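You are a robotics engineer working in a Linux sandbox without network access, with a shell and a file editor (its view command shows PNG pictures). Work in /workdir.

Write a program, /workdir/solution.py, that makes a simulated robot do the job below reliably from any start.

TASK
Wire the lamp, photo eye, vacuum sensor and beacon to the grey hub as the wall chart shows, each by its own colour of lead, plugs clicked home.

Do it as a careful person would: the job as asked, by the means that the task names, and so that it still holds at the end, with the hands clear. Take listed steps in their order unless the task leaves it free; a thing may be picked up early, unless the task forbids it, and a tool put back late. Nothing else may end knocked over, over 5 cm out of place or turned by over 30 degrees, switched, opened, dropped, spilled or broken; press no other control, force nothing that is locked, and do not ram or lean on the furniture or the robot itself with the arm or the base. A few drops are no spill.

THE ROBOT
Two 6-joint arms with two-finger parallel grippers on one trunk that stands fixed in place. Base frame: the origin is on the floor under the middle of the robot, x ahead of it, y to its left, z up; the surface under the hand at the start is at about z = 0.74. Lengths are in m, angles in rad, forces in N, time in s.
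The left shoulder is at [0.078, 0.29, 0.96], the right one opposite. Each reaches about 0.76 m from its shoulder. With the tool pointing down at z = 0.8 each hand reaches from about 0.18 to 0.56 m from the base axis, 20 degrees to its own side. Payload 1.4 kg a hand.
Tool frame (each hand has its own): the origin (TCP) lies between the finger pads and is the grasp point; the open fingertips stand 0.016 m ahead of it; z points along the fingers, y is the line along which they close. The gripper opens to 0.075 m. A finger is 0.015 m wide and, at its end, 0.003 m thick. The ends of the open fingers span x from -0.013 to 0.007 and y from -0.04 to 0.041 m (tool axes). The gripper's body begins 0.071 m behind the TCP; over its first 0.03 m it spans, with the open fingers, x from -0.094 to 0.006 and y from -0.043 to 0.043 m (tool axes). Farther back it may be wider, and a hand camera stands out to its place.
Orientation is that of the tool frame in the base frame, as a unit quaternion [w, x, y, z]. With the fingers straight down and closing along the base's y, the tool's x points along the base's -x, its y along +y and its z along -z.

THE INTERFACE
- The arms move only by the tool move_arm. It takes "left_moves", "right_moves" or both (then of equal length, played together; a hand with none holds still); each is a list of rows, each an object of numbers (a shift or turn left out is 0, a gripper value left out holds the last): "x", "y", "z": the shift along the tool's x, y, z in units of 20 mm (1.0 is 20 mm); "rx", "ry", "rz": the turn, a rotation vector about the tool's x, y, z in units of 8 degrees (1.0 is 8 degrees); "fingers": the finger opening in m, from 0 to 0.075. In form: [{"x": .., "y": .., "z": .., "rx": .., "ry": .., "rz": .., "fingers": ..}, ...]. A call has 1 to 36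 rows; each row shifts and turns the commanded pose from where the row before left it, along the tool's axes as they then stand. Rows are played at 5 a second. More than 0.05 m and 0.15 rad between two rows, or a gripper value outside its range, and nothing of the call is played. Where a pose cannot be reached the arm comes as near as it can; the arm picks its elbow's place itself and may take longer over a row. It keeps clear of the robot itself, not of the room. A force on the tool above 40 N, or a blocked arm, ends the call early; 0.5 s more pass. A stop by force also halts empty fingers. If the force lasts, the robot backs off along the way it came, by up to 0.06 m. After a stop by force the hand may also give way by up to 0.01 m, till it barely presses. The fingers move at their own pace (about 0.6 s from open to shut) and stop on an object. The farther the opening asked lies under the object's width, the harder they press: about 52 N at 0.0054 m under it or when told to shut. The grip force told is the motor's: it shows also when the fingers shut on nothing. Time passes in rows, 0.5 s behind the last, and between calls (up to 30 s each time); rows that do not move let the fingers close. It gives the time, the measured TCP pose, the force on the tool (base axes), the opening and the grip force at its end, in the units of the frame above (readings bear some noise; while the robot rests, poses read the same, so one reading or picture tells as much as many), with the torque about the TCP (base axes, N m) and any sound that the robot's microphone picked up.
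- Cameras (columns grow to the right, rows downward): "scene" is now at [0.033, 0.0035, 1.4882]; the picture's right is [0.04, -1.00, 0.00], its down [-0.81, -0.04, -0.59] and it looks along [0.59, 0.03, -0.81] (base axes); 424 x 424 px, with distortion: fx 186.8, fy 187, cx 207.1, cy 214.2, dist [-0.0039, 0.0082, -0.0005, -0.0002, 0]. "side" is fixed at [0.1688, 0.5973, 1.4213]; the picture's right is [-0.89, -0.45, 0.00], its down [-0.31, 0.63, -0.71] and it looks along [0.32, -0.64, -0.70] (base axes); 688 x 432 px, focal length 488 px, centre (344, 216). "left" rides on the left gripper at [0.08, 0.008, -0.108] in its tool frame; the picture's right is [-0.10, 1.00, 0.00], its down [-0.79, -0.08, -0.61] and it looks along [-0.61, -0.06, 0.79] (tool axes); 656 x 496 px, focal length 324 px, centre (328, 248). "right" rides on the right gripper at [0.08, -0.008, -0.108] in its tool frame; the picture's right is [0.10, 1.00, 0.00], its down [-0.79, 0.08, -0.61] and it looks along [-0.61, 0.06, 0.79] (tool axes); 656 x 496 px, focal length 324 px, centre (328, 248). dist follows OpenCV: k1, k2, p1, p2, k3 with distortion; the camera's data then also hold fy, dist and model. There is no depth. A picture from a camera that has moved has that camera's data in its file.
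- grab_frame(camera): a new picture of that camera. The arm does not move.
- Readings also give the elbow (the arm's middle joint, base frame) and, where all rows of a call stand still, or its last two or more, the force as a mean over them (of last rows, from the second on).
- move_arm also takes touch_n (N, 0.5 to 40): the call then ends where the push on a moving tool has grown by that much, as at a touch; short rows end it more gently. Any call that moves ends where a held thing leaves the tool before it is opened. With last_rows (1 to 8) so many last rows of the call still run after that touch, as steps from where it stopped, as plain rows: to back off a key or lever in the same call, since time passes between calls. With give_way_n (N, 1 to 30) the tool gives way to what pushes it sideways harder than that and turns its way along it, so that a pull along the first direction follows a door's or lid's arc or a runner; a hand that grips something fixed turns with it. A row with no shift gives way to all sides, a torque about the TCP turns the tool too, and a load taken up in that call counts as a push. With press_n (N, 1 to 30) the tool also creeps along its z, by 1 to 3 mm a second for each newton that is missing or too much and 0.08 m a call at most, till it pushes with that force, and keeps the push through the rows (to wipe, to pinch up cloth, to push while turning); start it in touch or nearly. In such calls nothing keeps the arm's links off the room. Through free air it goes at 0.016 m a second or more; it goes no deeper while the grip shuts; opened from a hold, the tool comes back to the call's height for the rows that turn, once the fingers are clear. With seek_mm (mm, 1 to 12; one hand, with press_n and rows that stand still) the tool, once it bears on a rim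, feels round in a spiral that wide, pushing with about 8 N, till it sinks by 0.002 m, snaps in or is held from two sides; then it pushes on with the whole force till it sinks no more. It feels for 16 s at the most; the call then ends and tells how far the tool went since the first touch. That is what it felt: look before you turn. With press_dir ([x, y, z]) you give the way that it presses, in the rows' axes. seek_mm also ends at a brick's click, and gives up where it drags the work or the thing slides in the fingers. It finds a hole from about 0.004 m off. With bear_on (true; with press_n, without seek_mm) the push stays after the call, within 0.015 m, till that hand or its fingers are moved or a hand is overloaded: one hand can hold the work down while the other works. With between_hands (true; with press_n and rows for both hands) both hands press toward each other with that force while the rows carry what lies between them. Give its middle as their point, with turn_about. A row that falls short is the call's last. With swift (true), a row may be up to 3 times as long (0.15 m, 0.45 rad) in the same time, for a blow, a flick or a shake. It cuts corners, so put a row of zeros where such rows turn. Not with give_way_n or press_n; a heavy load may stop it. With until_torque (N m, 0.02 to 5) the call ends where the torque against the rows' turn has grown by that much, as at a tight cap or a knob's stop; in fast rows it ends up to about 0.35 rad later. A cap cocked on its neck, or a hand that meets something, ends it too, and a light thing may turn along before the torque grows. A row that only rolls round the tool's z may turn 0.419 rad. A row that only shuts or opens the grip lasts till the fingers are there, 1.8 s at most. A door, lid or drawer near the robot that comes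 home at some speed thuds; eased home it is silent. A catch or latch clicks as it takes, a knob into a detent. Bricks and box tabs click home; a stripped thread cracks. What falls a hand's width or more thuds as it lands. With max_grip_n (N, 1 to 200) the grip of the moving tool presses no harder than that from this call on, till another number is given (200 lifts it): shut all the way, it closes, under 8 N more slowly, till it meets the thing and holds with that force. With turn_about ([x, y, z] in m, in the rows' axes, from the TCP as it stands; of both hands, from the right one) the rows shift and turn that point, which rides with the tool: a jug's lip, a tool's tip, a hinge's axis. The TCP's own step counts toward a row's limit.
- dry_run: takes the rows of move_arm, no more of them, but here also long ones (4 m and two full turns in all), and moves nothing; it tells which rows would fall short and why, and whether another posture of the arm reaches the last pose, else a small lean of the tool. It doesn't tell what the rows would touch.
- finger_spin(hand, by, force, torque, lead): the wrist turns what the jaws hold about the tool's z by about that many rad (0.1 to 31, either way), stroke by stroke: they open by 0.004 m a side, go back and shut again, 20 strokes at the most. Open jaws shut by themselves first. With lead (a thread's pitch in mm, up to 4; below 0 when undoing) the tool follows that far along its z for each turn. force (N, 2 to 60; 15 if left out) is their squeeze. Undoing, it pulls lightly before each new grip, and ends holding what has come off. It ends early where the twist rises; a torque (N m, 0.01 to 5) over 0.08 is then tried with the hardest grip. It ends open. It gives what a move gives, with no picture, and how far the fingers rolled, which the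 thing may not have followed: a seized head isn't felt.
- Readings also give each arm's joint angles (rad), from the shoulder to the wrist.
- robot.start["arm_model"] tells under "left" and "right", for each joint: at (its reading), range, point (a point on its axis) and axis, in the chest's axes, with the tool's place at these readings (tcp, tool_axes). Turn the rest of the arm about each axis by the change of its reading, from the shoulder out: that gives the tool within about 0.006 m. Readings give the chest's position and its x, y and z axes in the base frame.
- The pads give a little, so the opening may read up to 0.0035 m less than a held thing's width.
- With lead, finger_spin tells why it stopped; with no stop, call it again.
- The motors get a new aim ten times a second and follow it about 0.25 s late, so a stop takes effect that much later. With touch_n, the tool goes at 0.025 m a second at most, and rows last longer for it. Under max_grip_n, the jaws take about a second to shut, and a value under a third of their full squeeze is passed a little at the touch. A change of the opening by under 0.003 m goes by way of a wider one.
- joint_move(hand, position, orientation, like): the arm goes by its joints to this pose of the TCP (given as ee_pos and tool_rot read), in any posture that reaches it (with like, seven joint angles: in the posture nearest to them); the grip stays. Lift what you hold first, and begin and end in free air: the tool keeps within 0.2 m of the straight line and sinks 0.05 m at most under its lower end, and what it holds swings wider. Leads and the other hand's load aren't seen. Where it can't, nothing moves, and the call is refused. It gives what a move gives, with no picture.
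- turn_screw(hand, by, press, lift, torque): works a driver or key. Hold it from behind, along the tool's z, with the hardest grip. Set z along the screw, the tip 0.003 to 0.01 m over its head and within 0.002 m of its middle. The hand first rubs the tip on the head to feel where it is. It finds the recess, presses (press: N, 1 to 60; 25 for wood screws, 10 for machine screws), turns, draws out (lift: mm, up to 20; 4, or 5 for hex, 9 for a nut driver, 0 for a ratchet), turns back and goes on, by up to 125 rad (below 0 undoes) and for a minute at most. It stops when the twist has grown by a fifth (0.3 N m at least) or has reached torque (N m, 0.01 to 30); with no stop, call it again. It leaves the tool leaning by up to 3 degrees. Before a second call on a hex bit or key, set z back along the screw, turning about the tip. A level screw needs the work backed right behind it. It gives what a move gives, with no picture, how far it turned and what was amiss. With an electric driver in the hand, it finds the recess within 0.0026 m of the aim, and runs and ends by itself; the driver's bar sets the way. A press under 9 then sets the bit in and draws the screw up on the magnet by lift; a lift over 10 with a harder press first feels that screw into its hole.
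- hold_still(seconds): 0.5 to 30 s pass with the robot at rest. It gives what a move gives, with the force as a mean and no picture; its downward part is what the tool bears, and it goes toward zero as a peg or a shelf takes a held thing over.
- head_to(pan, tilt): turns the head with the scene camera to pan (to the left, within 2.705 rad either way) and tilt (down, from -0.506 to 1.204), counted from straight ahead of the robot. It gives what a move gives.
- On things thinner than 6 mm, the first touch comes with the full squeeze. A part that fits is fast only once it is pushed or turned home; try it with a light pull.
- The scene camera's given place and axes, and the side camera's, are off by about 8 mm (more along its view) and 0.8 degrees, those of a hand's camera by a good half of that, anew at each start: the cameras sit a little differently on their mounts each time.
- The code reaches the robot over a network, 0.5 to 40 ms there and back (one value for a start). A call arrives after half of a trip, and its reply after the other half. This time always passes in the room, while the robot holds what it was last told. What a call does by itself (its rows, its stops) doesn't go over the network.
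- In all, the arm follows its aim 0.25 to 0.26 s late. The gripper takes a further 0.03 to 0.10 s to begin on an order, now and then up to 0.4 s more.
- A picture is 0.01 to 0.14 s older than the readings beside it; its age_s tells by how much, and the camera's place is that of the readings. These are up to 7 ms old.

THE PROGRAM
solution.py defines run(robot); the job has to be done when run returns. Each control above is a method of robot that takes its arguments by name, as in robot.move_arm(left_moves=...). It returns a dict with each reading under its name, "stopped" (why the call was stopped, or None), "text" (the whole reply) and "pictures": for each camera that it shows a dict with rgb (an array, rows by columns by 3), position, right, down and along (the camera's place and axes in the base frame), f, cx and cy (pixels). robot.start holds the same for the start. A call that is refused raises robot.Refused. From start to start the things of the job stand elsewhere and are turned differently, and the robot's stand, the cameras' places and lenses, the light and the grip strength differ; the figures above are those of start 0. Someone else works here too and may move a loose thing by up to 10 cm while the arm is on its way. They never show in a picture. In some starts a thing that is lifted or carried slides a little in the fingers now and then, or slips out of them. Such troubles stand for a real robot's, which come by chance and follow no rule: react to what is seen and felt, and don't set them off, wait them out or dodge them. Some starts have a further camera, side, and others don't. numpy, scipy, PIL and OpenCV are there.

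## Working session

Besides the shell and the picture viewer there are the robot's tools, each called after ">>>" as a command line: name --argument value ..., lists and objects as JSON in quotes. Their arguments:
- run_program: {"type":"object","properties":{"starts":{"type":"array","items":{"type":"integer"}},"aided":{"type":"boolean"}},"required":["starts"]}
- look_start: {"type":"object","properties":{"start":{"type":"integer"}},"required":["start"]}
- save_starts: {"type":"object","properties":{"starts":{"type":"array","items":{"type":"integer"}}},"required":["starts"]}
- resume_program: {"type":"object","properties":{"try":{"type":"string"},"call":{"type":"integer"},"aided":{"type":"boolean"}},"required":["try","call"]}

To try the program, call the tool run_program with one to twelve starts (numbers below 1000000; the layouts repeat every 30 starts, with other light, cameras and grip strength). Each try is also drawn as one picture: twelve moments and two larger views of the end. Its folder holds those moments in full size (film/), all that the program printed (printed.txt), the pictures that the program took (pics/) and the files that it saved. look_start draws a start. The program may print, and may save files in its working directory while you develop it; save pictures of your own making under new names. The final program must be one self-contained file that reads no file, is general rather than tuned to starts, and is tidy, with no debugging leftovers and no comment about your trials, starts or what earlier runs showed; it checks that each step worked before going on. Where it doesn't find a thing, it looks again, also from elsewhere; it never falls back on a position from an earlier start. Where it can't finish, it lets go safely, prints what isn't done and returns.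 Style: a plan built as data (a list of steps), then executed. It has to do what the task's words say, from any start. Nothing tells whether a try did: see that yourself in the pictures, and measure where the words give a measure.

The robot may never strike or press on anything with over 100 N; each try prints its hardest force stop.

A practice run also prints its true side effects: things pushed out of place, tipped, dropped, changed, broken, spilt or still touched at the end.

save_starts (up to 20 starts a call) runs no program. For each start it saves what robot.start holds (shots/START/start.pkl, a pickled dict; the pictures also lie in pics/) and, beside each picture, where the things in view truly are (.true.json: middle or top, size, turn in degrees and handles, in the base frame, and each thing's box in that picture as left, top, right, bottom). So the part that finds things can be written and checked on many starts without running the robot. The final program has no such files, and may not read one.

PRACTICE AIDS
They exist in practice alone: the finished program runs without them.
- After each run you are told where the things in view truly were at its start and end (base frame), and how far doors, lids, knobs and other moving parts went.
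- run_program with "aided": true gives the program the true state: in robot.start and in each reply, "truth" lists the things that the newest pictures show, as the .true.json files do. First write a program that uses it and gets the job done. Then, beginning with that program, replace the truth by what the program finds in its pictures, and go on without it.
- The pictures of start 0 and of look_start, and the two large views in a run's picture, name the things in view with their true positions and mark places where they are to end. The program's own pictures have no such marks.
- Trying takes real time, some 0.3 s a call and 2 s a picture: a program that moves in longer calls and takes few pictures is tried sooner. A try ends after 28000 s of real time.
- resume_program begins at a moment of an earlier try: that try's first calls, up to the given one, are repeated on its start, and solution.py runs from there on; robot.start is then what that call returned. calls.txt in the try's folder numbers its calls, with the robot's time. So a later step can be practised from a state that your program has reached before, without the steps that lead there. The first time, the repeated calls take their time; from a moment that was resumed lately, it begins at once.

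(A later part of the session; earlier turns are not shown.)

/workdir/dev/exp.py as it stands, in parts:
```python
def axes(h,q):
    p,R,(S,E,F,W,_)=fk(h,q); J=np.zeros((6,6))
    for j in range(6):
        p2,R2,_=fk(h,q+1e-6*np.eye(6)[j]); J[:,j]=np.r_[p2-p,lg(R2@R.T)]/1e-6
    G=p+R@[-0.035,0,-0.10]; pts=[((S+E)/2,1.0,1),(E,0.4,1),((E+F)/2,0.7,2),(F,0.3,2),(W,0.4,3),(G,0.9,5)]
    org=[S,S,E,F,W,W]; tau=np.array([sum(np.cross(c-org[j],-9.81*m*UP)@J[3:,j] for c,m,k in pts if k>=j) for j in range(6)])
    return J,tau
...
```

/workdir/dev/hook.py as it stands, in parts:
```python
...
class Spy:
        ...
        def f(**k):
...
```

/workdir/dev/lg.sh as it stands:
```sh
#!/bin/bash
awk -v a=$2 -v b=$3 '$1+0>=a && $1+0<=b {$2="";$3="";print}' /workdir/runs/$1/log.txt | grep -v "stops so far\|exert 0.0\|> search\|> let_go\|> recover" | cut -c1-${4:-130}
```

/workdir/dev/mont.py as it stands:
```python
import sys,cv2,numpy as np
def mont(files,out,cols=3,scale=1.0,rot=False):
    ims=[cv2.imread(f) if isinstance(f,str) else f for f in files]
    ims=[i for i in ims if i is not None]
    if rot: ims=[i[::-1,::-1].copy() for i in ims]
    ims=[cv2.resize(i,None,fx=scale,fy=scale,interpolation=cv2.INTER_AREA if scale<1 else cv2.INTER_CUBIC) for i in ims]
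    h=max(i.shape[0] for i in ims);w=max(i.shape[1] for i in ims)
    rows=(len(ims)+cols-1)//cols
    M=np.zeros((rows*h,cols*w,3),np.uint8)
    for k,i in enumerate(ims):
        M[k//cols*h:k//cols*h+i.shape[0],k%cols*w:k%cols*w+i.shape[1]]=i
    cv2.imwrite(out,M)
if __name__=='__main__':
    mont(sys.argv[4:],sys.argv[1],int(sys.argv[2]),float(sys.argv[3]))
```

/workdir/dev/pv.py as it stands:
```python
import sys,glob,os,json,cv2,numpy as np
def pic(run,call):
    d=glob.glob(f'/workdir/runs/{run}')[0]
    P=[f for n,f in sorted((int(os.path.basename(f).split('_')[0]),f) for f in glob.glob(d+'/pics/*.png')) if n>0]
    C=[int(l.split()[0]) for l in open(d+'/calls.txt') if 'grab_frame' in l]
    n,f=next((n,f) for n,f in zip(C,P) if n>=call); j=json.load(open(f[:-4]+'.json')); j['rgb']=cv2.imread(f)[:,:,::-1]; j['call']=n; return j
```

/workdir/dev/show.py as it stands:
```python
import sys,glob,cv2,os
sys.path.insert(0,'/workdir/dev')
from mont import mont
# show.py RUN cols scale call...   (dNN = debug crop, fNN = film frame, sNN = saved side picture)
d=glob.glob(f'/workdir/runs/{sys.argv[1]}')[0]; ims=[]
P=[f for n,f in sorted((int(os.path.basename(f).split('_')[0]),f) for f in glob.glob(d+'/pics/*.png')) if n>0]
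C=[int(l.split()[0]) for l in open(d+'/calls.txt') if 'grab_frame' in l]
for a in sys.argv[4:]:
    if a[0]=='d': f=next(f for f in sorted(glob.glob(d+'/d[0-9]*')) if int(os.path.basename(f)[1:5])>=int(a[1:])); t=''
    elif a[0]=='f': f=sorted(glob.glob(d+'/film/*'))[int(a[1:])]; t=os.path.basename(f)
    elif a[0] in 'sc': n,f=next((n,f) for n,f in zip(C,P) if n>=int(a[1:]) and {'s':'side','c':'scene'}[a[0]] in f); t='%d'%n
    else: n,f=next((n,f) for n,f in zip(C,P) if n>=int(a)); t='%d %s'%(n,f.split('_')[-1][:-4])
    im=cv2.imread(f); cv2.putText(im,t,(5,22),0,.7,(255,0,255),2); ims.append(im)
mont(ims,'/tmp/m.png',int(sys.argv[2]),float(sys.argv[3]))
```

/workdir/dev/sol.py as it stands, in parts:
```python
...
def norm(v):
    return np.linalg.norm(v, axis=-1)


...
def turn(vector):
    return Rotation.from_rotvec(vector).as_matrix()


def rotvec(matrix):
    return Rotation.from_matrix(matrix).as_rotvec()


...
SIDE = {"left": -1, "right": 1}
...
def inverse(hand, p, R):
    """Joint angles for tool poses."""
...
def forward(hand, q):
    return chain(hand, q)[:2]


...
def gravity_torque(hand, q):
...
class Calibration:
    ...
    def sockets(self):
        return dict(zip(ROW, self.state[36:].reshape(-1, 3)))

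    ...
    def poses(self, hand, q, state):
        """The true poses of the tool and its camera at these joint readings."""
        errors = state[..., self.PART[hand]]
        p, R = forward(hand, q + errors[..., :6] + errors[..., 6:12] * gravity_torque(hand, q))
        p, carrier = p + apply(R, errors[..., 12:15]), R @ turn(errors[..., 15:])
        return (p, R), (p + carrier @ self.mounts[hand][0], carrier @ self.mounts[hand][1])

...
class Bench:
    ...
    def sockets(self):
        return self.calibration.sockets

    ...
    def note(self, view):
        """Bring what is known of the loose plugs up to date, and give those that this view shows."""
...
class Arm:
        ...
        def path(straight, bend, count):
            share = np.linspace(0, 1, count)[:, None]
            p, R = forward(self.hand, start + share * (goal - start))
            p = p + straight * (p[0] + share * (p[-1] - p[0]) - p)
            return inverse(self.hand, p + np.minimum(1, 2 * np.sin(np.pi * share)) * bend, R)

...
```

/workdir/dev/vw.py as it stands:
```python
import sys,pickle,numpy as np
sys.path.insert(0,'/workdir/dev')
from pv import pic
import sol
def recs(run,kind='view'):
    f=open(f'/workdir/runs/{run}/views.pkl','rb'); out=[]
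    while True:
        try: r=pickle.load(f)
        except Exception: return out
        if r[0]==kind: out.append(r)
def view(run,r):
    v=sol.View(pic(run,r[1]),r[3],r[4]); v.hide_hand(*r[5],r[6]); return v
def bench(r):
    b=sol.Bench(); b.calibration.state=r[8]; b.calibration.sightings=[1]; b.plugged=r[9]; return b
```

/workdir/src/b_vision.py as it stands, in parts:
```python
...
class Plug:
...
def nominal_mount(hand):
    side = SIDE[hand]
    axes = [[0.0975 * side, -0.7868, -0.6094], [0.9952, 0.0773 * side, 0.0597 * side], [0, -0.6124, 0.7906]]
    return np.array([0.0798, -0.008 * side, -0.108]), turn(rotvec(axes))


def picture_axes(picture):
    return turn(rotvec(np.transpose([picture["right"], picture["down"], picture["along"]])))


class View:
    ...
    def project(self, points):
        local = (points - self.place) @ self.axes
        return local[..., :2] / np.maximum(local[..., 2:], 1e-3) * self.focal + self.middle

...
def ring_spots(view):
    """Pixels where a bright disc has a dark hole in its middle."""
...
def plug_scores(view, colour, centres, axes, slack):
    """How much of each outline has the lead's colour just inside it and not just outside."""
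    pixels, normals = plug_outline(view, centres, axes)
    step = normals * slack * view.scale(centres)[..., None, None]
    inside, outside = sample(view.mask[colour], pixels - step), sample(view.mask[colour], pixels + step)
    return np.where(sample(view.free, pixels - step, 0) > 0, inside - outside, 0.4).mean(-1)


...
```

View /tmp/m.png

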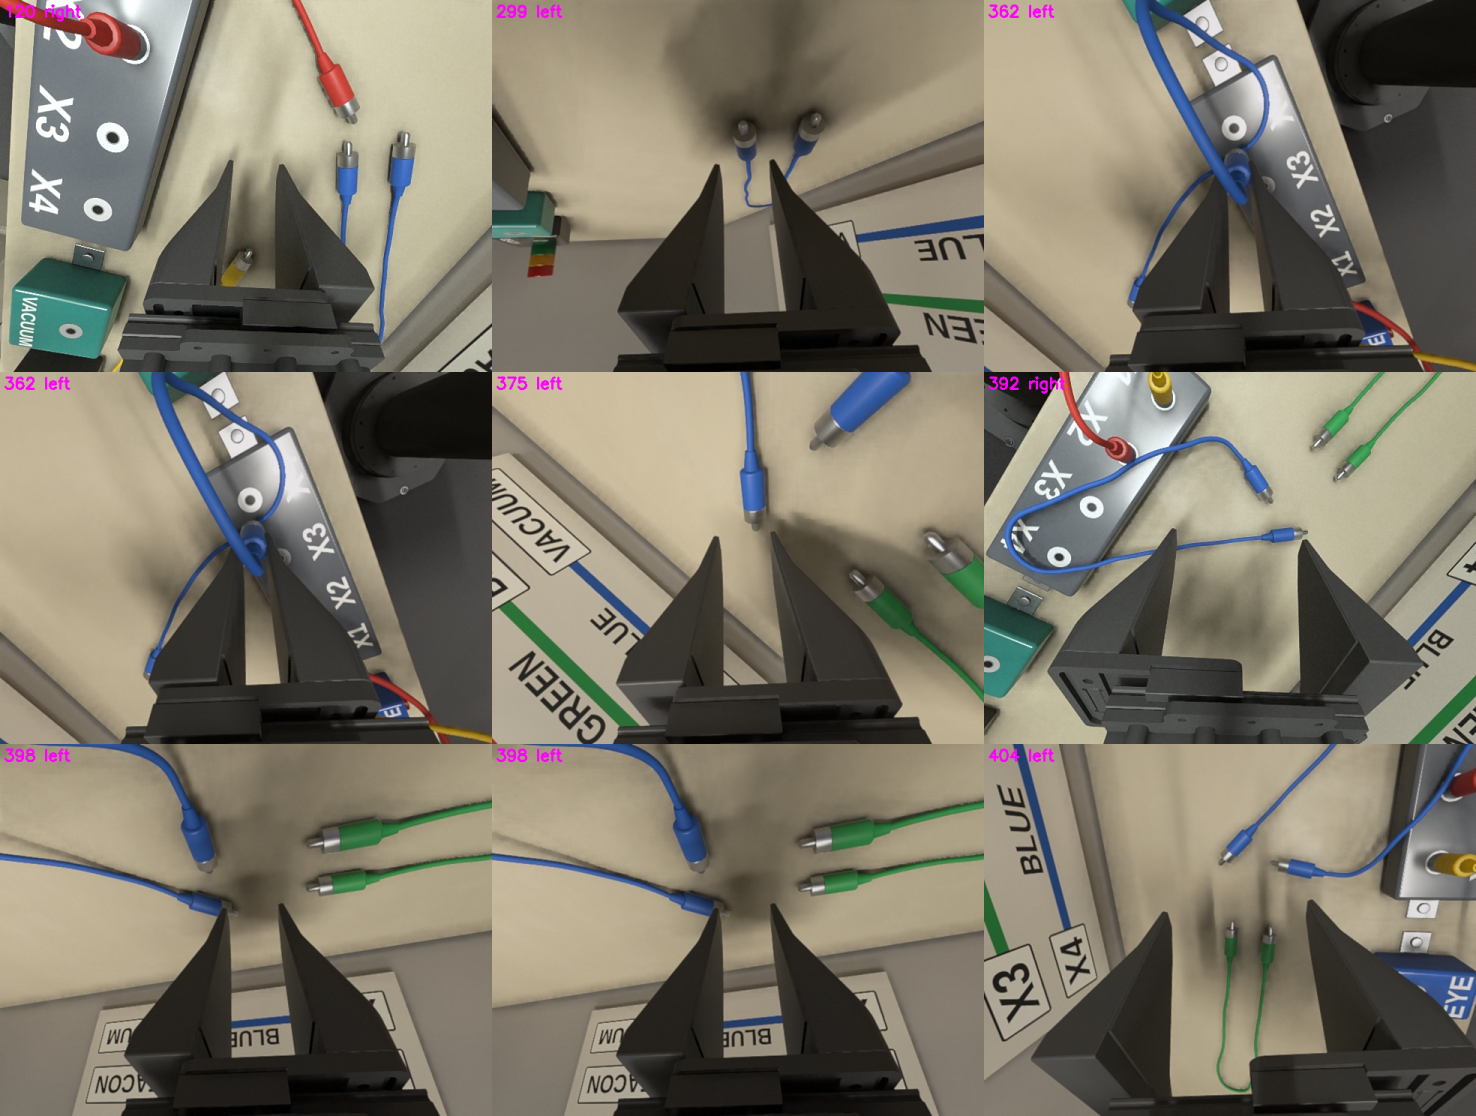

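```bash
cd /workdir/dev && awk '$1>=375 && $1<=401' ../runs/018_start58/wrench.txt | cut -d' ' -f1-17; python3 - <<'E'
from vw import *
np.set_printoptions(precision=3,suppress=True,linewidth=200)
for r in recs('018_start58'):
    if 385<=r[1]<=404:
        b=bench(r); c=b.calibration
        print(r[1],r[2],np.degrees(c.state[c.PART[r[2]]][:6]),b.hub, sol.inverse(r[2],*r[5]))
E
```

```text
376 -1 0.279 1.332 0.0 0.653 0.761 1.204 0.895 0.2829 1.3505 0.6349 0.751 1.2064 0.8912 -6.5 2.2
377 -1 0.279 1.356 0.0 0.597 0.778 1.206 0.892 0.2828 1.3678 0.5956 0.7666 1.206 0.8891 0.2 -0.4
378 -1 0.29 1.501 0.0 0.368 0.881 1.208 0.901 0.2961 1.4931 0.3841 0.8508 1.2115 0.9084 0.1 0.0
379 -1 0.295 1.517 0.0 0.323 0.873 1.211 0.904 0.2984 1.5098 0.332 0.8684 1.2119 0.9108 2.0 0.2
380 -1 0.291 1.407 0.0 0.487 0.757 1.211 0.909 0.2921 1.4234 0.4819 0.8026 1.2115 0.9114 3.5 -0.5
381 -1 0.291 1.419 0.0 0.513 0.81 1.206 0.904 0.2919 1.4526 0.5112 0.8282 1.2057 0.9008 -1.8 1.4
382 -1 0.291 1.534 0.0 0.346 0.92 1.208 0.902 0.2924 1.535 0.336 0.9041 1.2123 0.9003 1.1 0.4
383 -1 0.291 1.508 0.0 0.321 0.895 1.213 0.902 0.293 1.5466 0.2498 0.9243 1.2147 0.9021 -0.2 -0.3
384 -1 0.291 1.51 0.0 0.332 0.874 1.211 0.902 0.2932 1.5113 0.3267 0.8755 1.2128 0.9084 2.2 0.7
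385 -1 0.29 1.478 0.0 0.387 0.834 1.211 0.902 0.2932 1.5184 0.3321 0.8631 1.2128 0.9084 3.6 0.7
386 -1 0.279 1.304 0.0 0.658 0.707 1.208 0.894 0.2741 1.3073 0.6506 0.7457 1.2033 0.8857 -3.4 2.3
387 -1 0.278 1.288 0.0 0.515 0.922 1.208 0.89 0.2741 1.267 0.5204 0.9163 1.2033 0.8857 1.2 -0.8
388 -1 0.197 0.942 0.0 0.96 1.044 1.154 1.819 0.1923 0.9263 0.9466 1.0341 1.1427 1.8298 0.8 0.0
390 -1 -0.229 -0.002 0.0 1.829 1.353 1.573 -0.194 -0.237 -0.0127 1.8462 1.3509 1.5753 -0.2033 0.5 0.1
391 1 0.377 1.175 0.0 0.478 1.244 1.138 1.407 0.3767 1.178 0.5036 1.2448 1.1288 1.411 -5.7 -2.3
393 1 0.377 1.175 0.0 0.545 1.22 1.138 1.407 0.3767 1.1686 0.5542 1.2036 1.1288 1.411 -1.5 -0.4
395 1 -0.133 0.0 0.0 1.794 1.244 1.541 -0.138 -0.143 -0.0228 1.834 1.2382 1.5481 -0.1471 1.4 0.4
396 -1 0.442 1.023 0.0 0.85 0.967 1.649 0.18 0.4469 1.0356 0.8374 0.9531 1.6474 0.1832 -4.9 2.0
397 -1 0.443 1.059 0.0 0.929 0.826 1.649 0.182 0.4469 1.0728 0.9401 0.8131 1.6474 0.1832 0.2 -0.1
399 -1 0.443 1.007 0.0 0.965 0.85 1.649 0.182 0.447 0.9893 0.9707 0.854 1.6511 0.1855 -0.3 0.4
400 -1 0.443 1.002 0.0 0.803 1.044 1.649 0.182 0.447 0.97 0.8082 1.0359 1.6511 0.1855 -1.5 -0.3
401 -1 0.124 0.764 0.0 1.251 0.939 1.134 1.74 0.1229 0.7484 1.2658 0.9263 1.1256 1.7554 3.7 -0.7
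389 left [ 2.867 -0.381 -0.186 -1.964 -0.243  0.935] [ 0.415 -0.05   0.77 ] [0.247 0.953 0.948 1.018 1.152 1.832]
392 right [-2.521  0.383  0.308  4.49   1.304 -2.283] [ 0.415 -0.05   0.77 ] [0.333 1.187 0.487 1.324 1.164 1.369]
394 right [-2.521  0.383  0.308  4.49   1.304 -2.283] [ 0.415 -0.05   0.77 ] [0.334 1.188 0.561 1.296 1.164 1.37 ]
398 left [ 2.867 -0.381 -0.186 -1.964 -0.243  0.935] [ 0.415 -0.05   0.77 ] [0.494 1.062 0.934 0.791 1.643 0.197]
402 left [ 2.868 -0.373 -0.203 -1.975 -0.239  0.927] [ 0.415 -0.05   0.77 ] [0.174 0.772 1.242 0.912 1.133 1.755]
404 left [ 2.865 -0.353 -0.208 -2.    -0.24   0.904] [ 0.415 -0.05   0.77 ] [0.336 0.895 1.056 0.907 1.309 1.905]
```

```bash
cd /workdir/dev && cat > ov.py <<'E'
from vw import *
import cv2
from mont import mont
np.set_printoptions(precision=3,suppress=True,linewidth=200)
run=sys.argv[1]; ims=[]
for r in recs(run):
    if str(r[1]) in sys.argv[2:]:
        b=bench(r); v=view(run,r); im=v.rgb[:,:,::-1].copy()
        for s in b.sockets.values(): cv2.circle(im,tuple(np.clip(v.project(s),-999,2000).round().astype(int).tolist()),4,(255,0,255),-1)
        cv2.putText(im,'%d %s'%r[1:3],(5,22),0,.7,(255,0,255),2); ims.append(im)
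        q=sol.inverse(r[2],*r[5]); print(r[1],r[2],q,sol.gravity_torque(r[2],q))
mont(ims,'/tmp/m.png',3,.7)
E
python3 - <<'E'
from vw import *
print([(r[1]) for r in recs('018_start58') if r[2]=='right'])
E
python3 ov.py 018_start58 333 347 392 394 389 116; grep -a " cal " ../runs/018_start58/log.txt | cut -c1-190
```

```text
[6, 19, 21, 23, 25, 27, 29, 31, 33, 35, 71, 80, 82, 120, 124, 126, 129, 142, 144, 185, 188, 196, 198, 233, 236, 244, 251, 254, 262, 264, 333, 336, 345, 347, 392, 394, 422, 424, 438, 440, 458, 478, 488, 490, 524, 543, 545, 607, 617, 619, 636, 638]
116 left [0.468 0.868 0.939 1.21  1.33  1.509] [ 0.    11.329  5.007  0.18   0.218 -0.011]
333 right [ 0.672  1.018  0.807  1.168  1.874 -1.399] [ 0.    12.084  5.031  0.205 -0.25   0.016]
347 right [0.111 1.031 0.892 1.015 0.706 0.953] [ 0.    12.114  5.007  0.211  0.479 -0.049]
389 left [0.247 0.953 0.948 1.018 1.152 1.832] [ 0.    11.901  5.146  0.339  0.303 -0.009]
392 right [0.333 1.187 0.487 1.324 1.164 1.369] [ 0.    12.656  4.972  0.191  0.303 -0.018]
394 right [0.334 1.188 0.561 1.296 1.164 1.37 ] [ 0.    12.628  4.939  0.122  0.305 -0.014]
  35    63    60  cal [-0.1 -0.7  1.1  4.2  1.1 -2.6] [0.09 0.02 0.44 0.64 0.03] [ 0.1  0.4 -0.5] [-0.22 -0.24 -0.02] hub [ 0.4008 -0.0365  0.7719] [5, 5, 4, 6, 7, 5, 5, 4, 6, 3, 6]
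  61   106   103  cal [ 3.1 -0.2 -1.  -1.3 -0.4  1.4] [ 0.1  -0.05  0.99  0.91  0.04] [-0.2  0.1 -0.2] [-0.03 -0.18 -0.01] hub [ 0.413  -0.0517  0.7713] [5, 5, 4, 6, 7, 5, 5, 4, 6, 3, 6, 4, 
 639   886  1033  cal [ 3.1 -0.1 -0.4 -2.  -0.2  1. ] [ 0.08 -0.06  0.61  0.91  0.15] [ 1.2  0.1 -1. ] [ 0.04 -0.16 -0.01] hub [ 0.4142 -0.0525  0.7694] [5, 5, 4, 6, 7, 5, 5, 4, 6, 3, 6, 4, 
 639   886  1033  cal [-2.9 -0.1  0.2  4.7  1.1 -2.5] [0.09 0.03 0.58 1.01 0.55] [ 1.1  0.2 -0.4] [-0.35 -0.27 -0.02] hub [ 0.4142 -0.0525  0.7694] [5, 5, 4, 6, 7, 5, 5, 4, 6, 3, 6, 4, 6, 6,
```

View /tmp/m.png

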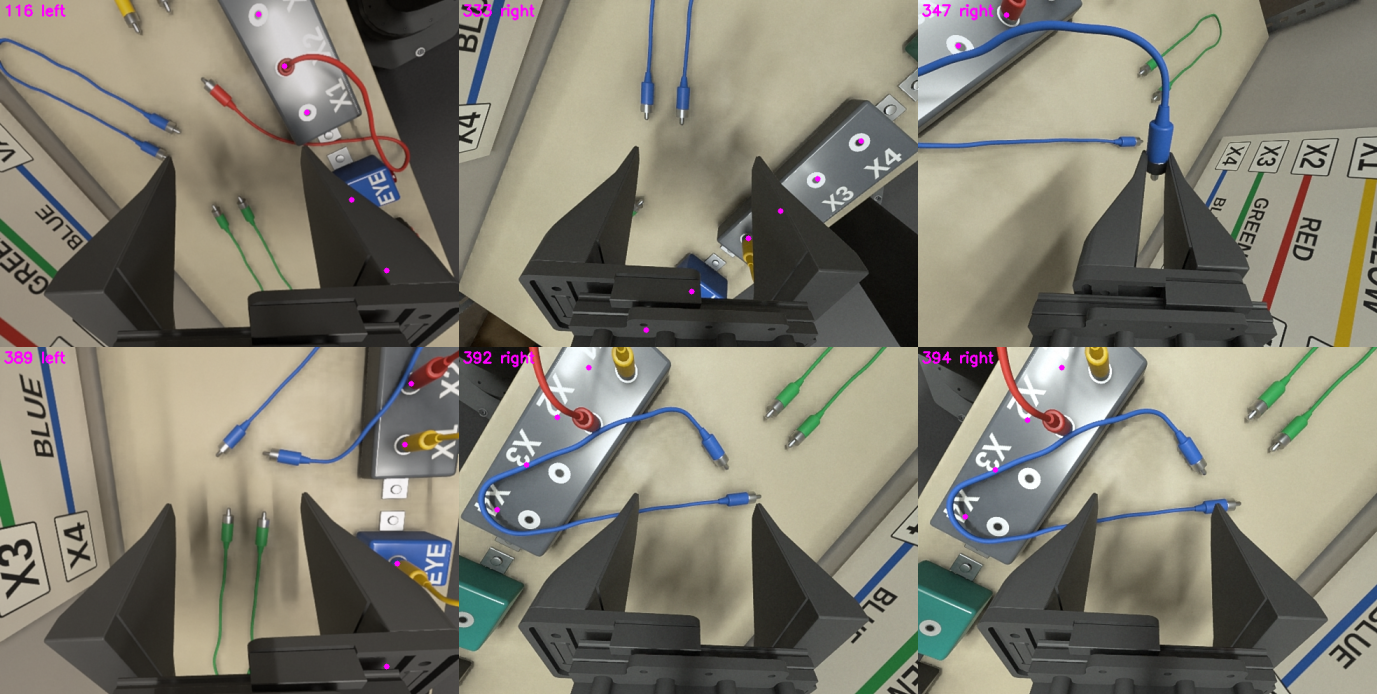

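```bash
cd /workdir/dev && cat pv.py; python3 - <<'E'
from vw import *
from scipy.optimize import least_squares
np.set_printoptions(precision=3,suppress=True,linewidth=200)
run='018_start58'
R={r[1]:r for r in recs(run)}
b=bench(R[389]); b.note(view(run,R[389])); L=list(b.lying); print([(p.colour,p.centre) for p in L])
for n in (392,394):
    r=R[n]; v=view(run,r); b=bench(r); P=pic(run,n); print({k:P[k] for k in P if k!='rgb'})
    spots=sol.ring_spots(v); print(spots)
    seen=b.note(v); print([(p.colour,p.centre) for p in seen])
    pts=[];pix=[]
    for s in spots:
        k=min(b.sockets.values(),key=lambda S:np.linalg.norm(v.project(S)+[48,10]-s)); pts.append(k); pix.append(s)
    for p in seen:
        o=min(L,key=lambda o:np.linalg.norm(o.centre+[.036,.018,.008]-p.centre)); pts.append(o.centre); pix.append(v.project(p.centre))
    pts=np.array(pts);pix=np.array(pix); c=b.calibration
    pl,ax=sol.nominal_mount('right'); Rr=sol.picture_axes(P)@ax.T; q=sol.inverse('right',P['position']-Rr@pl,Rr); print(q)
    (tp,tR),_=c.poses('right',q,c.state); car=tR@sol.turn(c.state[33:36]); c.mounts['right']=(car.T@(r[3]-tp),car.T@r[4])
    def res(d):
        v.place,v.axes=c.poses('right',q+d,c.state)[1]; return (v.project(pts)-pix).ravel()
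    for j in range(6):
        s=least_squares(lambda x:res(np.eye(6)[j]*x),[0]); print(j,s.x,np.sqrt(np.mean(s.fun**2)))
    s=least_squares(res,np.zeros(6)); print(s.x,np.sqrt(np.mean(s.fun**2)),v.place-r[3],np.degrees(sol.rotvec(v.axes@r[4].T)))
E
```

```text
import sys,glob,os,json,cv2,numpy as np
def pic(run,call):
    d=glob.glob(f'/workdir/runs/{run}')[0]
    P=[f for n,f in sorted((int(os.path.basename(f).split('_')[0]),f) for f in glob.glob(d+'/pics/*.png')) if n>0]
    C=[int(l.split()[0]) for l in open(d+'/calls.txt') if 'grab_frame' in l]
    n,f=next((n,f) for n,f in zip(C,P) if n>=call); j=json.load(open(f[:-4]+'.json')); j['rgb']=cv2.imread(f)[:,:,::-1]; j['call']=n; return j
[('green', array([0.553, 0.109, 0.746])), ('green', array([0.594, 0.102, 0.745])), ('blue', array([0.519, 0.024, 0.748])), ('blue', array([ 0.576, -0.003,  0.746]))]
{'position': [0.4789, 0.0099, 1.0215], 'right': [0.7616, 0.5525, 0.339], 'down': [0.4796, -0.832, 0.2787], 'along': [0.4359, -0.0496, -0.8986], 'f': 324.3, 'cx': 328.0, 'cy': 248.0, 'age_s': 0.029, 'call': 392}
[[ 99.749 246.088]
 [143.171 179.671]]
[('blue', array([0.617, 0.012, 0.756])), ('blue', array([0.554, 0.041, 0.757]))]
[0.376 1.168 0.489 1.24  1.139 1.408]
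0 [0.018] 34.256560941641666
1 [0.098] 22.535928662072653
2 [0.107] 2.4614567481571643
3 [0.091] 9.28943124301017
4 [-0.016] 35.17618807625046
5 [0.113] 33.120007332435684
[-0.008 -0.092  0.281 -0.11  -0.007 -0.005] 0.05330180684595723 [-0.012 -0.008 -0.022] [-1.063  4.195 -0.167]
{'position': [0.4775, 0.0096, 1.0028], 'right': [0.776, 0.5579, 0.2944], 'down': [0.4917, -0.8274, 0.2716], 'along': [0.3951, -0.066, -0.9162], 'f': 324.3, 'cx': 328.0, 'cy': 248.0, 'age_s': 0.025, 'call': 394}
[[ 17.245 400.888]
 [113.743 255.976]
 [158.629 187.447]]
[('green', array([0.643, 0.136, 0.75 ])), ('blue', array([0.553, 0.04 , 0.758])), ('blue', array([0.617, 0.011, 0.75 ]))]
[0.376 1.17  0.562 1.213 1.139 1.408]
0 [0.01] 38.1600141223423
1 [0.076] 26.335667237110318
2 [0.103] 3.6047367249060054
3 [0.093] 14.408957640916306
4 [0.015] 38.316484133124455
5 [0.089] 36.05253546904463
[-0.003 -0.048  0.186 -0.05   0.004  0.003] 1.3916803942683638 [-0.011 -0.005 -0.02 ] [-1.84   4.685 -0.373]
```

```bash
cd /workdir/dev && python3 - <<'E'
from vw import *
import glob,os
np.set_printoptions(precision=2,suppress=True,linewidth=200)
for d in sorted(glob.glob('/workdir/runs/01[0-9]_*')):
    run=os.path.basename(d)
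    if not os.path.exists(d+'/views.pkl'): continue
    for r in recs(run):
        if len(r)<10 or r[1]<40: continue
        q=sol.inverse(r[2],*r[5])
        if q[2]<0.72:
            v=view(run,r); b=bench(r); s=sol.ring_spots(v); P=v.project(np.array(list(b.sockets.values())))
            print(run,r[1],r[2],q,[round(float(np.linalg.norm(P-x,axis=1).min())) for x in s])
E
```

```text
013_start0 217 right [ 0.8   1.21  0.57  1.11  1.33 -0.68] [2]
013_start0 474 left [ 0.64  1.15  0.64  1.24  1.5  -0.51] [1, 2]
013_start0 476 left [ 0.59  0.99  0.72  1.04  1.03 -0.86] [1, 1]
013_start0 508 left [ 0.51  1.23  0.69  1.23  1.43 -1.58] [1]
013_start0 670 left [ 0.92  1.21  0.68  1.23  1.57 -0.5 ] []
013_start0 677 left [ 0.92  1.23  0.48  1.43  1.57 -0.51] []
013_start1 2466 left [0.97 1.15 0.64 1.37 1.57 0.92] []
013_start10 103 right [0.66 1.49 0.24 1.26 0.92 1.85] [73, 38, 178, 39]
013_start10 111 right [0.67 1.34 0.59 1.04 0.92 1.86] [12]
013_start10 126 right [0.67 1.32 0.62 1.02 0.92 1.86] [8]
013_start10 197 right [0.54 1.27 0.65 1.01 1.35 1.77] [10, 10]
013_start10 206 right [0.55 1.36 0.36 1.27 1.34 1.77] [13, 14, 12]
013_start10 258 left [ 0.61  1.16  0.58  1.28  1.48 -0.74] [4, 5]
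013_start10 452 left [ 0.27  1.07  0.71  1.27  1.89 -1.82] []
013_start10 486 left [ 0.63  1.05  0.68  1.32  1.73 -1.46] [1, 1]
013_start10 555 left [ 0.54  1.15  0.55  1.25  1.85 -1.54] [1]
013_start10 558 left [ 0.32  1.3   0.6   0.98  1.42 -1.62] [1]
013_start10 566 left [ 0.54  1.17  0.56  1.23  1.85 -1.56] []
013_start10 580 left [ 0.32  1.24  0.57  0.94  1.43 -1.56] [2]
013_start10 625 left [ 0.53  1.16  0.54  1.26  1.85 -1.54] [2]
013_start10 637 left [0.24 1.15 0.67 0.97 1.67 0.64] []
013_start13 206 left [ 1.12  1.07  0.67  1.24  1.81 -1.47] [2, 3]
013_start13 424 right [0.55 1.25 0.57 1.28 1.32 1.85] [0, 1, 1]
013_start13 426 right [0.45 1.12 0.66 1.14 0.95 1.59] [4]
013_start13 458 left [ 0.84  1.13  0.6   1.33  1.89 -1.78] []
013_start13 541 left [ 0.9   1.28  0.63  1.18  1.98 -0.09] []
013_start13 547 left [ 0.89  1.26  0.47  1.37  1.99 -0.11] []
017_start34 312 left [ 0.88  1.14  0.67  1.18  1.24 -1.09] [4]
017_start34 314 left [ 0.69  1.07  0.63  1.    0.8  -0.95] [2]
017_start34 324 left [ 0.69  1.07  0.64  1.    0.8  -0.95] [2]
017_start34 427 left [ 0.59  1.19  0.63  1.05  1.5  -1.33] [1]
018_start58 63 left [0.85 0.78 0.5  1.08 2.23 0.58] [2753]
018_start58 67 left [ 0.85  1.13  0.59  1.35  1.91 -1.78] [1, 1, 2, 1]
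018_start58 142 right [0.42 1.23 0.52 1.16 1.43 1.05] []
018_start58 144 right [0.26 1.15 0.66 1.12 0.78 1.34] [10, 10, 10]
018_start58 254 right [0.19 1.25 0.7  1.11 1.46 0.82] []
018_start58 262 right [0.2  1.21 0.51 1.31 1.48 0.84] []
018_start58 305 left [ 0.75  1.11  0.66  1.06  1.89 -1.88] [2, 2]
018_start58 312 left [ 0.75  1.06  0.68  1.12  1.88 -1.88] [10, 11]
018_start58 314 left [ 0.82  1.13  0.63  1.09  1.9  -1.82] [2, 1]
018_start58 321 left [ 0.82  1.05  0.67  1.14  1.9  -1.81] [3, 2, 2]
018_start58 323 left [ 0.75  1.11  0.66  1.06  1.89 -1.89] [3, 3]
018_start58 372 left [0.22 1.2  0.57 1.12 1.05 1.26] []
018_start58 375 left [0.32 1.28 0.7  0.72 1.2  0.92] []
018_start58 392 right [0.33 1.19 0.49 1.32 1.16 1.37] [48, 49]
018_start58 394 right [0.33 1.19 0.56 1.3  1.16 1.37] [49, 49, 50]
018_start58 407 left [0.38 1.25 0.71 0.8  1.37 1.11] []
018_start58 416 left [0.39 1.24 0.57 0.98 1.37 1.11] []
018_start58 418 left [0.26 1.13 0.64 1.13 0.78 1.33] [7, 8]
018_start58 458 right [ 0.85  1.11  0.64  1.33  1.89 -1.77] [3]
018_start58 464 left [0.37 1.26 0.67 0.95 1.24 0.65] []
018_start58 472 left [0.36 1.29 0.45 1.17 1.23 0.65] []
018_start58 474 left [0.25 1.19 0.6  1.16 0.78 1.31] [25]
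018_start58 520 left [0.11 1.13 0.66 1.29 0.75 1.11] []
018_start58 578 left [0.41 1.29 0.4  1.1  1.59 0.44] []
018_start58 601 left [0.19 1.16 0.67 1.24 1.47 0.78] []
```

```bash
cd /workdir/dev && cat > rs.py <<'E'
from vw import *
import glob,os
from scipy.optimize import least_squares
np.set_printoptions(precision=2,suppress=True,linewidth=200)
rows=[]
for run in sys.argv[1:]:
    W=np.loadtxt(f'/workdir/runs/{run}/wrench.txt')
    for r in recs(run):
        if r[1]<62: continue
        q=sol.inverse(r[2],*r[5])
        v=view(run,r); b=bench(r); s=sol.ring_spots(v); S=np.array(list(b.sockets.values())); P=v.project(S)
        if not len(s): continue
        D=np.linalg.norm(P[None]-s[:,None],axis=2); e=np.median(D.min(1))
        if e>70: continue
        rows.append((q[2],e))
        if e>5.5:
            k=D.argmin(1); ok=D.min(1)<70; p0,R0=sol.forward(r[2],q); m=(R0.T@(r[3]-p0),R0.T@r[4])
            def res(d):
                p,R=sol.forward(r[2],q+d); v.place,v.axes=p+R@m[0],R@m[1]; return (v.project(S[k[ok]])-s[ok]).ravel()
            F=[least_squares(lambda x:res(np.eye(6)[j]*x),[0]) for j in range(6)]
            w=W[(W[:,0]<r[1])&(W[:,1]==sol.SIDE[r[2]])]
            print(run[-7:],r[1],r[2][0],q,'n',ok.sum(),'e %.0f'%e,' '.join('%d:%.3f(%.0f)'%(j+1,F[j].x[0],np.sqrt(np.mean(F[j].fun**2))) for j in np.argsort([f.cost for f in F])[:2]),'dq',(w[-1]-w[-2])[[3,5,6]],'F',w[-1,15:18],'age',pic(run,r[1])['age_s'])
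rows=np.array(rows)
for a,b in zip([0,.6,.7,.8,1,1.3],[.6,.7,.8,1,1.3,3]):
    e=rows[(rows[:,0]>a)&(rows[:,0]<=b),1]; print(a,len(e),np.percentile(e,[50,75,90,100]) if len(e) else '')
E
python3 rs.py 018_start58 017_start34 013_start10 2>&1 | cut -c1-190
```

```text
start58 71 r [0.33 1.05 1.08 0.93 1.33 1.86] n 4 e 7 2:-0.015(4) 4:0.007(4) dq [ 0.08  0.05 -0.14] F [ 0.9 -0.1  0.7] age 0.047
start58 86 l [ 0.35  0.65  1.3   0.55  0.83 -0.73] n 2 e 6 1:-0.013(1) 4:-0.011(2) dq [ 0.04  0.01 -0.06] F [ 0.  -0.4  0.8] age 0.031
start58 120 r [0.31 1.   1.18 0.93 1.32 1.63] n 3 e 7 2:-0.015(3) 1:-0.006(4) dq [ 0.08  0.06 -0.14] F [ 0.1 -0.3  1.3] age 0.051
start58 144 r [0.26 1.15 0.66 1.12 0.78 1.34] n 3 e 10 3:-0.021(2) 2:-0.031(3) dq [-0.08  0.12 -0.02] F [ 6.3  1.8 -0.8] age 0.03
start58 202 l [ 0.62  0.85  1.15  0.2   0.98 -0.38] n 1 e 7 1:-0.011(2) 4:-0.013(3) dq [ 0.07 -0.04 -0.01] F [-1.8  1.6 -0.8] age 0.025
start58 264 r [0.13 1.09 0.78 1.19 0.83 1.17] n 1 e 61 3:-0.112(0) 4:-0.088(6) dq [-0.12  0.27 -0.11] F [ 7.   0.8 -0.4] age 0.038
start58 312 l [ 0.75  1.06  0.68  1.12  1.88 -1.88] n 2 e 11 3:0.028(0) 6:-0.063(2) dq [ 0.04 -0.26  0.5 ] F [-2.5  2.1 -1. ] age 0.031
start58 392 r [0.33 1.19 0.49 1.32 1.16 1.37] n 2 e 49 3:0.108(2) 4:0.074(5) dq [ 1.18 -1.34  0.01] F [-5.7 -2.3 -1.1] age 0.029
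start58 394 r [0.33 1.19 0.56 1.3  1.16 1.37] n 3 e 49 3:0.109(3) 4:0.070(10) dq [ 0.    0.07 -0.02] F [-1.5 -0.4 -0.6] age 0.025
start58 418 l [0.26 1.13 0.64 1.13 0.78 1.33] n 2 e 8 4:0.014(1) 3:0.017(1) dq [-0.12  0.07  0.14] F [-5.8  0.  -0.9] age 0.022
start58 474 l [0.25 1.19 0.6  1.16 0.78 1.31] n 1 e 25 3:0.057(2) 4:0.044(6) dq [-0.12  0.18 -0.03] F [-1.4  0.4 -1.2] age 0.039
start58 617 r [-0.11  0.55  1.71  0.88  1.56 -0.46] n 2 e 34 2:-0.062(23) 3:-0.036(25) dq [ 0.09  0.17 -0.27] F [0.2 1.2 0.7] age 0.044
start58 619 r [-0.12  0.56  1.75  0.84  1.58 -0.47] n 1 e 63 2:-0.114(11) 3:-0.067(19) dq [ 0.01  0.04 -0.04] F [0.  0.9 0.7] age 0.046
start34 191 r [-0.05  0.3   2.15  0.7   1.57 -0.49] n 1 e 66 2:-0.127(13) 3:-0.066(19) dq [ 0.02  0.04 -0.05] F [0.2 0.5 0.2] age 0.091
start34 214 r [0.7  1.1  0.85 1.15 1.31 1.85] n 3 e 7 1:0.010(2) 5:-0.018(2) dq [-0.1  -0.08  0.23] F [-0.6 -0.4 -0.9] age 0.102
start34 525 r [0.3  0.32 2.03 0.78 1.56 0.12] n 1 e 46 4:-0.002(1) 3:-0.001(1) dq [ 0.1   0.17 -0.3 ] F [0.7 0.6 0.9] age 0.093
start10 101 r [0.63 1.24 0.73 1.01 0.9  1.81] n 1 e 10 4:0.024(2) 6:-0.088(3) dq [-0.01  0.14 -0.1 ] F [-2.6 -1.5 -0.1] age 0.031
start10 103 r [0.66 1.49 0.24 1.26 0.92 1.85] n 2 e 56 3:-0.132(2) 4:-0.082(11) dq [ 0.24 -0.46  0.24] F [ 0.9  0.5 -1.4] age 0.041
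start10 111 r [0.67 1.34 0.59 1.04 0.92 1.86] n 1 e 12 3:0.019(0) 4:0.028(2) dq [-0.  0. -0.] F [ 4.1  3.1 -1.5] age 0.042
start10 126 r [0.67 1.32 0.62 1.02 0.92 1.86] n 1 e 8 2:0.012(0) 3:0.013(1) dq [-0.02  0.03 -0.02] F [ 2.9  0.2 -0.9] age 0.043
start10 148 r [ 0.55  1.22  0.74  1.05  0.96 -1.13] n 1 e 13 6:0.030(3) 4:0.009(4) dq [ 0.05  0.18 -0.2 ] F [-3.1 -2.8  0.4] age 0.027
start10 155 r [ 1.07  0.92  1.15  0.98  2.07 -1.55] n 3 e 43 4:0.040(24) 1:0.019(26) dq [-0.22  0.48 -0.22] F [-1.2 -3.6 -0.6] age 0.038
start10 166 r [ 0.56  1.21  0.75  1.05  0.97 -1.12] n 1 e 14 4:0.010(3) 6:0.029(4) dq [ 0.01  0.23 -0.22] F [-3.8 -2.1 -0.5] age 0.033
start10 197 r [0.54 1.27 0.65 1.01 1.35 1.77] n 2 e 10 4:0.013(3) 3:0.013(5) dq [ 0.01  0.15 -0.19] F [-1.6  0.4  1.7] age 0.023
start10 206 r [0.55 1.36 0.36 1.27 1.34 1.77] n 3 e 13 3:-0.036(3) 2:-0.024(7) dq [-0.05 -0.13  0.25] F [ 3.7  2.  -1.4] age 0.035
start10 208 r [0.42 1.09 0.74 1.07 0.82 1.61] n 3 e 58 4:0.125(20) 3:0.103(25) dq [-0.28  0.4  -0.22] F [-6.4 -1.  -0.8] age 0.028
start10 249 l [ 0.62  1.19  0.75  1.1   1.49 -0.75] n 1 e 6 6:0.017(1) 5:-0.012(1) dq [ 0.02  0.17 -0.2 ] F [-0.4 -0.9  0.9] age 0.033
start10 365 r [0.29 0.91 0.96 1.14 1.31 1.31] n 2 e 30 4:-0.048(20) 3:-0.052(21) dq [ 0.9  -0.87 -0.17] F [-3.4 -0.3  0.2] age 0.047
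0 10 [ 8.39 39.67 49.74 55.92]
0.6 17 [ 2.86  8.28 10.49 25.05]
0.7 16 [ 2.5  10.81 35.93 60.66]
0.8 25 [ 2.46  3.22  4.99 29.6 ]
1 44 [ 1.85  3.47  4.51 43.01]
1.3 54 [ 2.07  3.42  4.27 66.25]
```

```bash
cd /workdir && dev/lg.sh 018_start47 780 800 130; python3 dev/show.py 018_start47 2 1.0 f11 786 788 790; ls runs/018_start47/pics | head -12
```

```text
781   exert -11.0 F [ 0.4 -0.5 7.5] pin [-0.1 0.9 4.2] tilt 0.4
782   TEXT ['heard: snap']
782   exert -20.0 F [ 1.4 0.1 14. ] pin [-0.2 1.5 -1.1] tilt 0.5
786   > inspect
793   END [] {'X2': 'red', 'lamp': 'red', 'X3': 'green', 'beacon': 'green', 'X1': 'yellow', 'eye': 'yellow', 'X4': 'blue', 'vacuum
793   cal [ 0.1 -0.1 0.2 1. 2.4 2.4] [0.05 0.01 0.84 1.11 0.09] [0.1 0.2 0.3] [ 0.2 -0.26 -0.02] hub [0.2191 0.0737 0.7716] [5, 7,
793   cal [ 0. 0.2 0.1 -0.3 -1.9 -0.7] [0.04 0. 0.7 0.96 0.87] [ 0.4 0.2 -0.3] [-0.18 -0.32 -0.01] hub [0.2191 0.0737 0.7716] [5, 
793   [[ -2.7 -1.6 -0.7 -0.2 0.2 0.7 1.9 2.8]
000_left.json
000_left.png
000_right.json
000_right.png
000_scene.json
000_scene.png
000_side.json
000_side.png
004_left.json
004_left.png
008_right.json
008_right.png
```

View /tmp/m.png

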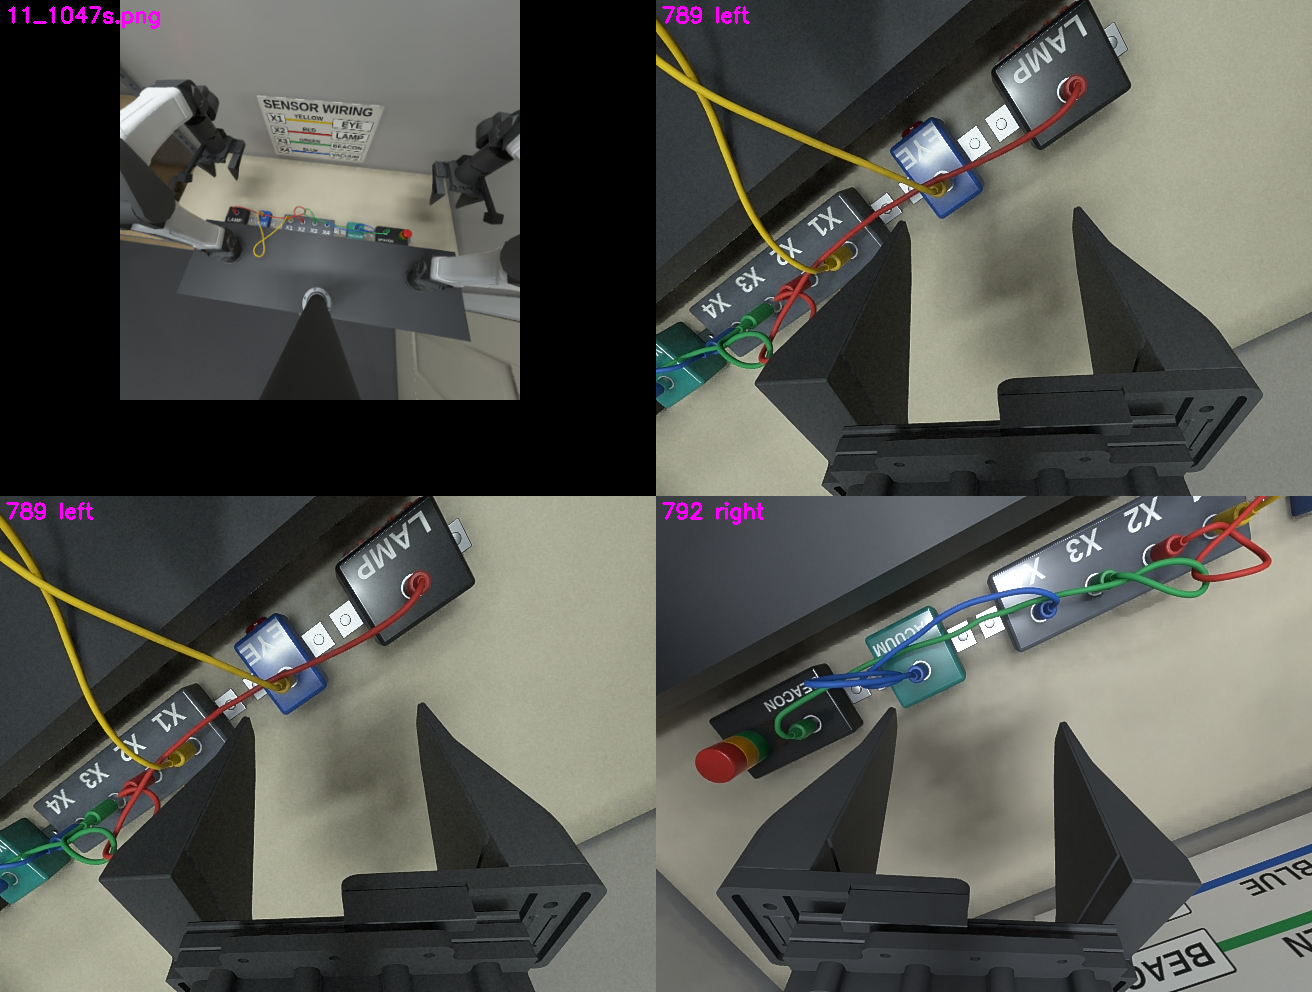

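View /workdir/runs/018_start47/film.png

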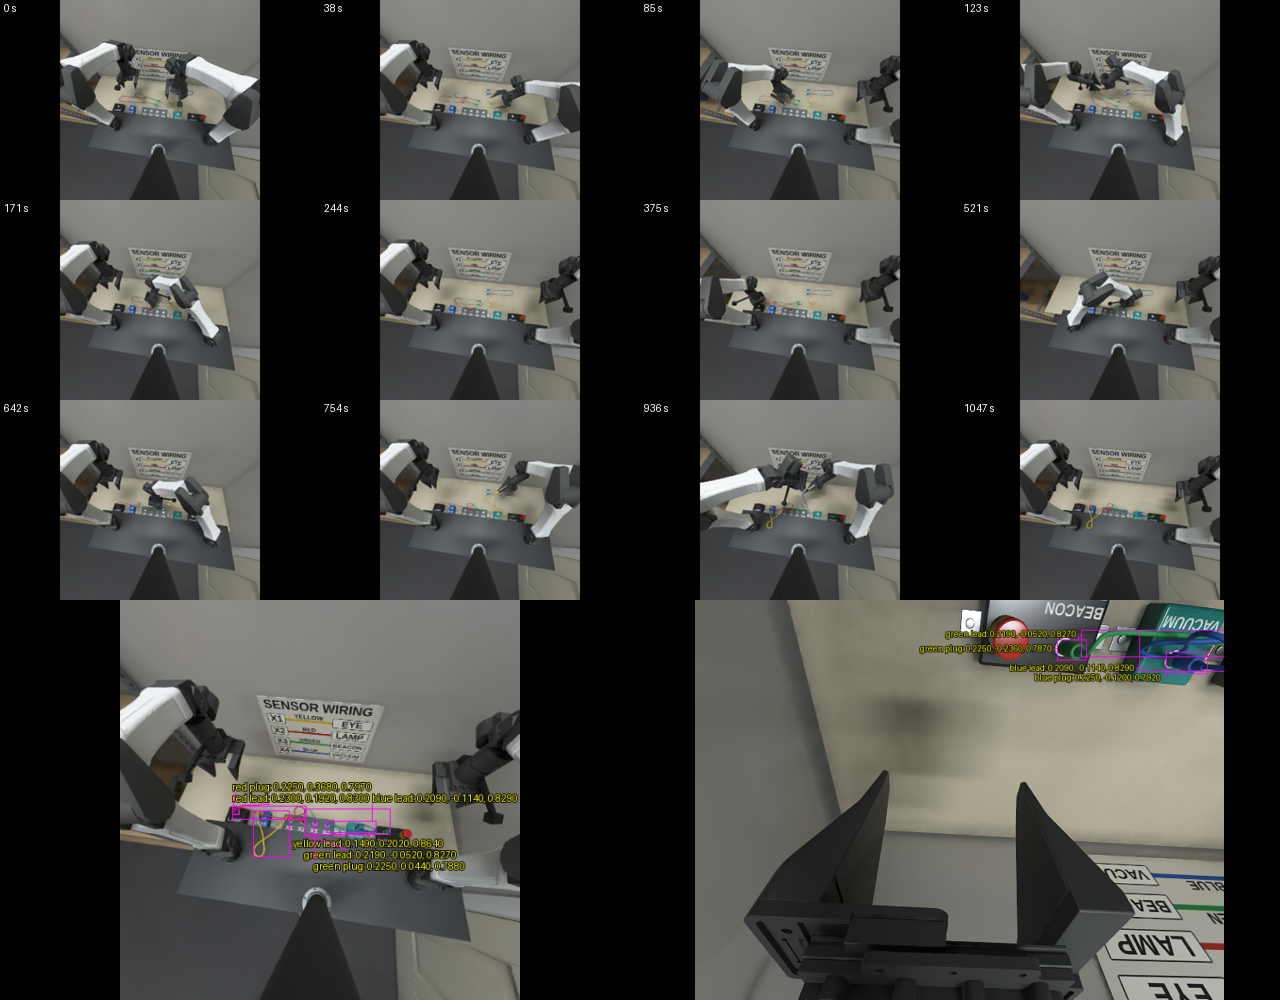

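```bash
cd /workdir/dev && cat ed.py; ls; python3 - <<'E'
from vw import *
np.set_printoptions(precision=3,suppress=True,linewidth=200)
run='018_start58'
R={r[1]:r for r in recs(run)}; F={r[1]:r for r in recs(run,'fit')}
for n in (299,308,317,326,120,392,398):
    v=view(run,R[n]); f=F[n]; p=sol.Plug(**f[3]); print(n,f[4],sol.plug_scores(v,p.colour,p.centre,p.axis,0.0013))
    if n==299:
        import cv2
        u=v.project(p.centre-0.005*p.axis).round().astype(int); print(cv2.cvtColor(v.rgb,cv2.COLOR_RGB2HSV)[u[1]+8,u[0]-14:u[0]+15:3].T)
E
```

```text
def sub(path,a,b,n=1):
    path='/workdir/'+path; s=open(path).read(); assert a in s,(path,a); open(path,'w').write(s.replace(a,b,n))
def between(path,a,b,new):
    path='/workdir/'+path; s=open(path).read(); i=s.index(a); j=s.index(b,i) if b else len(s); open(path,'w').write(s[:i]+new+s[j:])
ba.py
ba0.pkl
ba1.pkl
ba13.pkl
base.py
build.sh
c1.py
cams0.pkl
ed.py
em.py
em2.py
exp.py
f1.py
fing.pkl
fing.py
g1.py
geo.py
h1.py
hook.py
kin.py
lg.sh
lib.py
lv.py
mont.py
obs.py
obs0.pkl
obs1.pkl
obs13.pkl
ov.py
prof.py
pv.py
rs.py
s1.py
s2.py
s3.py
s4.py
s5.py
se.py
show.py
sm.py
sol.py
st.py
t1.py
t2.py
t3.py
tru.py
vis.py
vw.py
w1.py
w2.py
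wr.py
zoom.py
299 0.8333333333333334 0.3228422
[[ 20 135 113 112 112 112 112 111 112  17]
 [ 56  11  86 106 115 113 111 106  83  31]
 [146  89  83  77  71  72  76  84  83 117]]
308 0.8333333333333334 0.3676995
317 0.8333333333333334 0.34893793
326 0.8333333333333334 0.35116425
120 0.0 0.0
392 0.0 0.0
398 0.0 0.0
```

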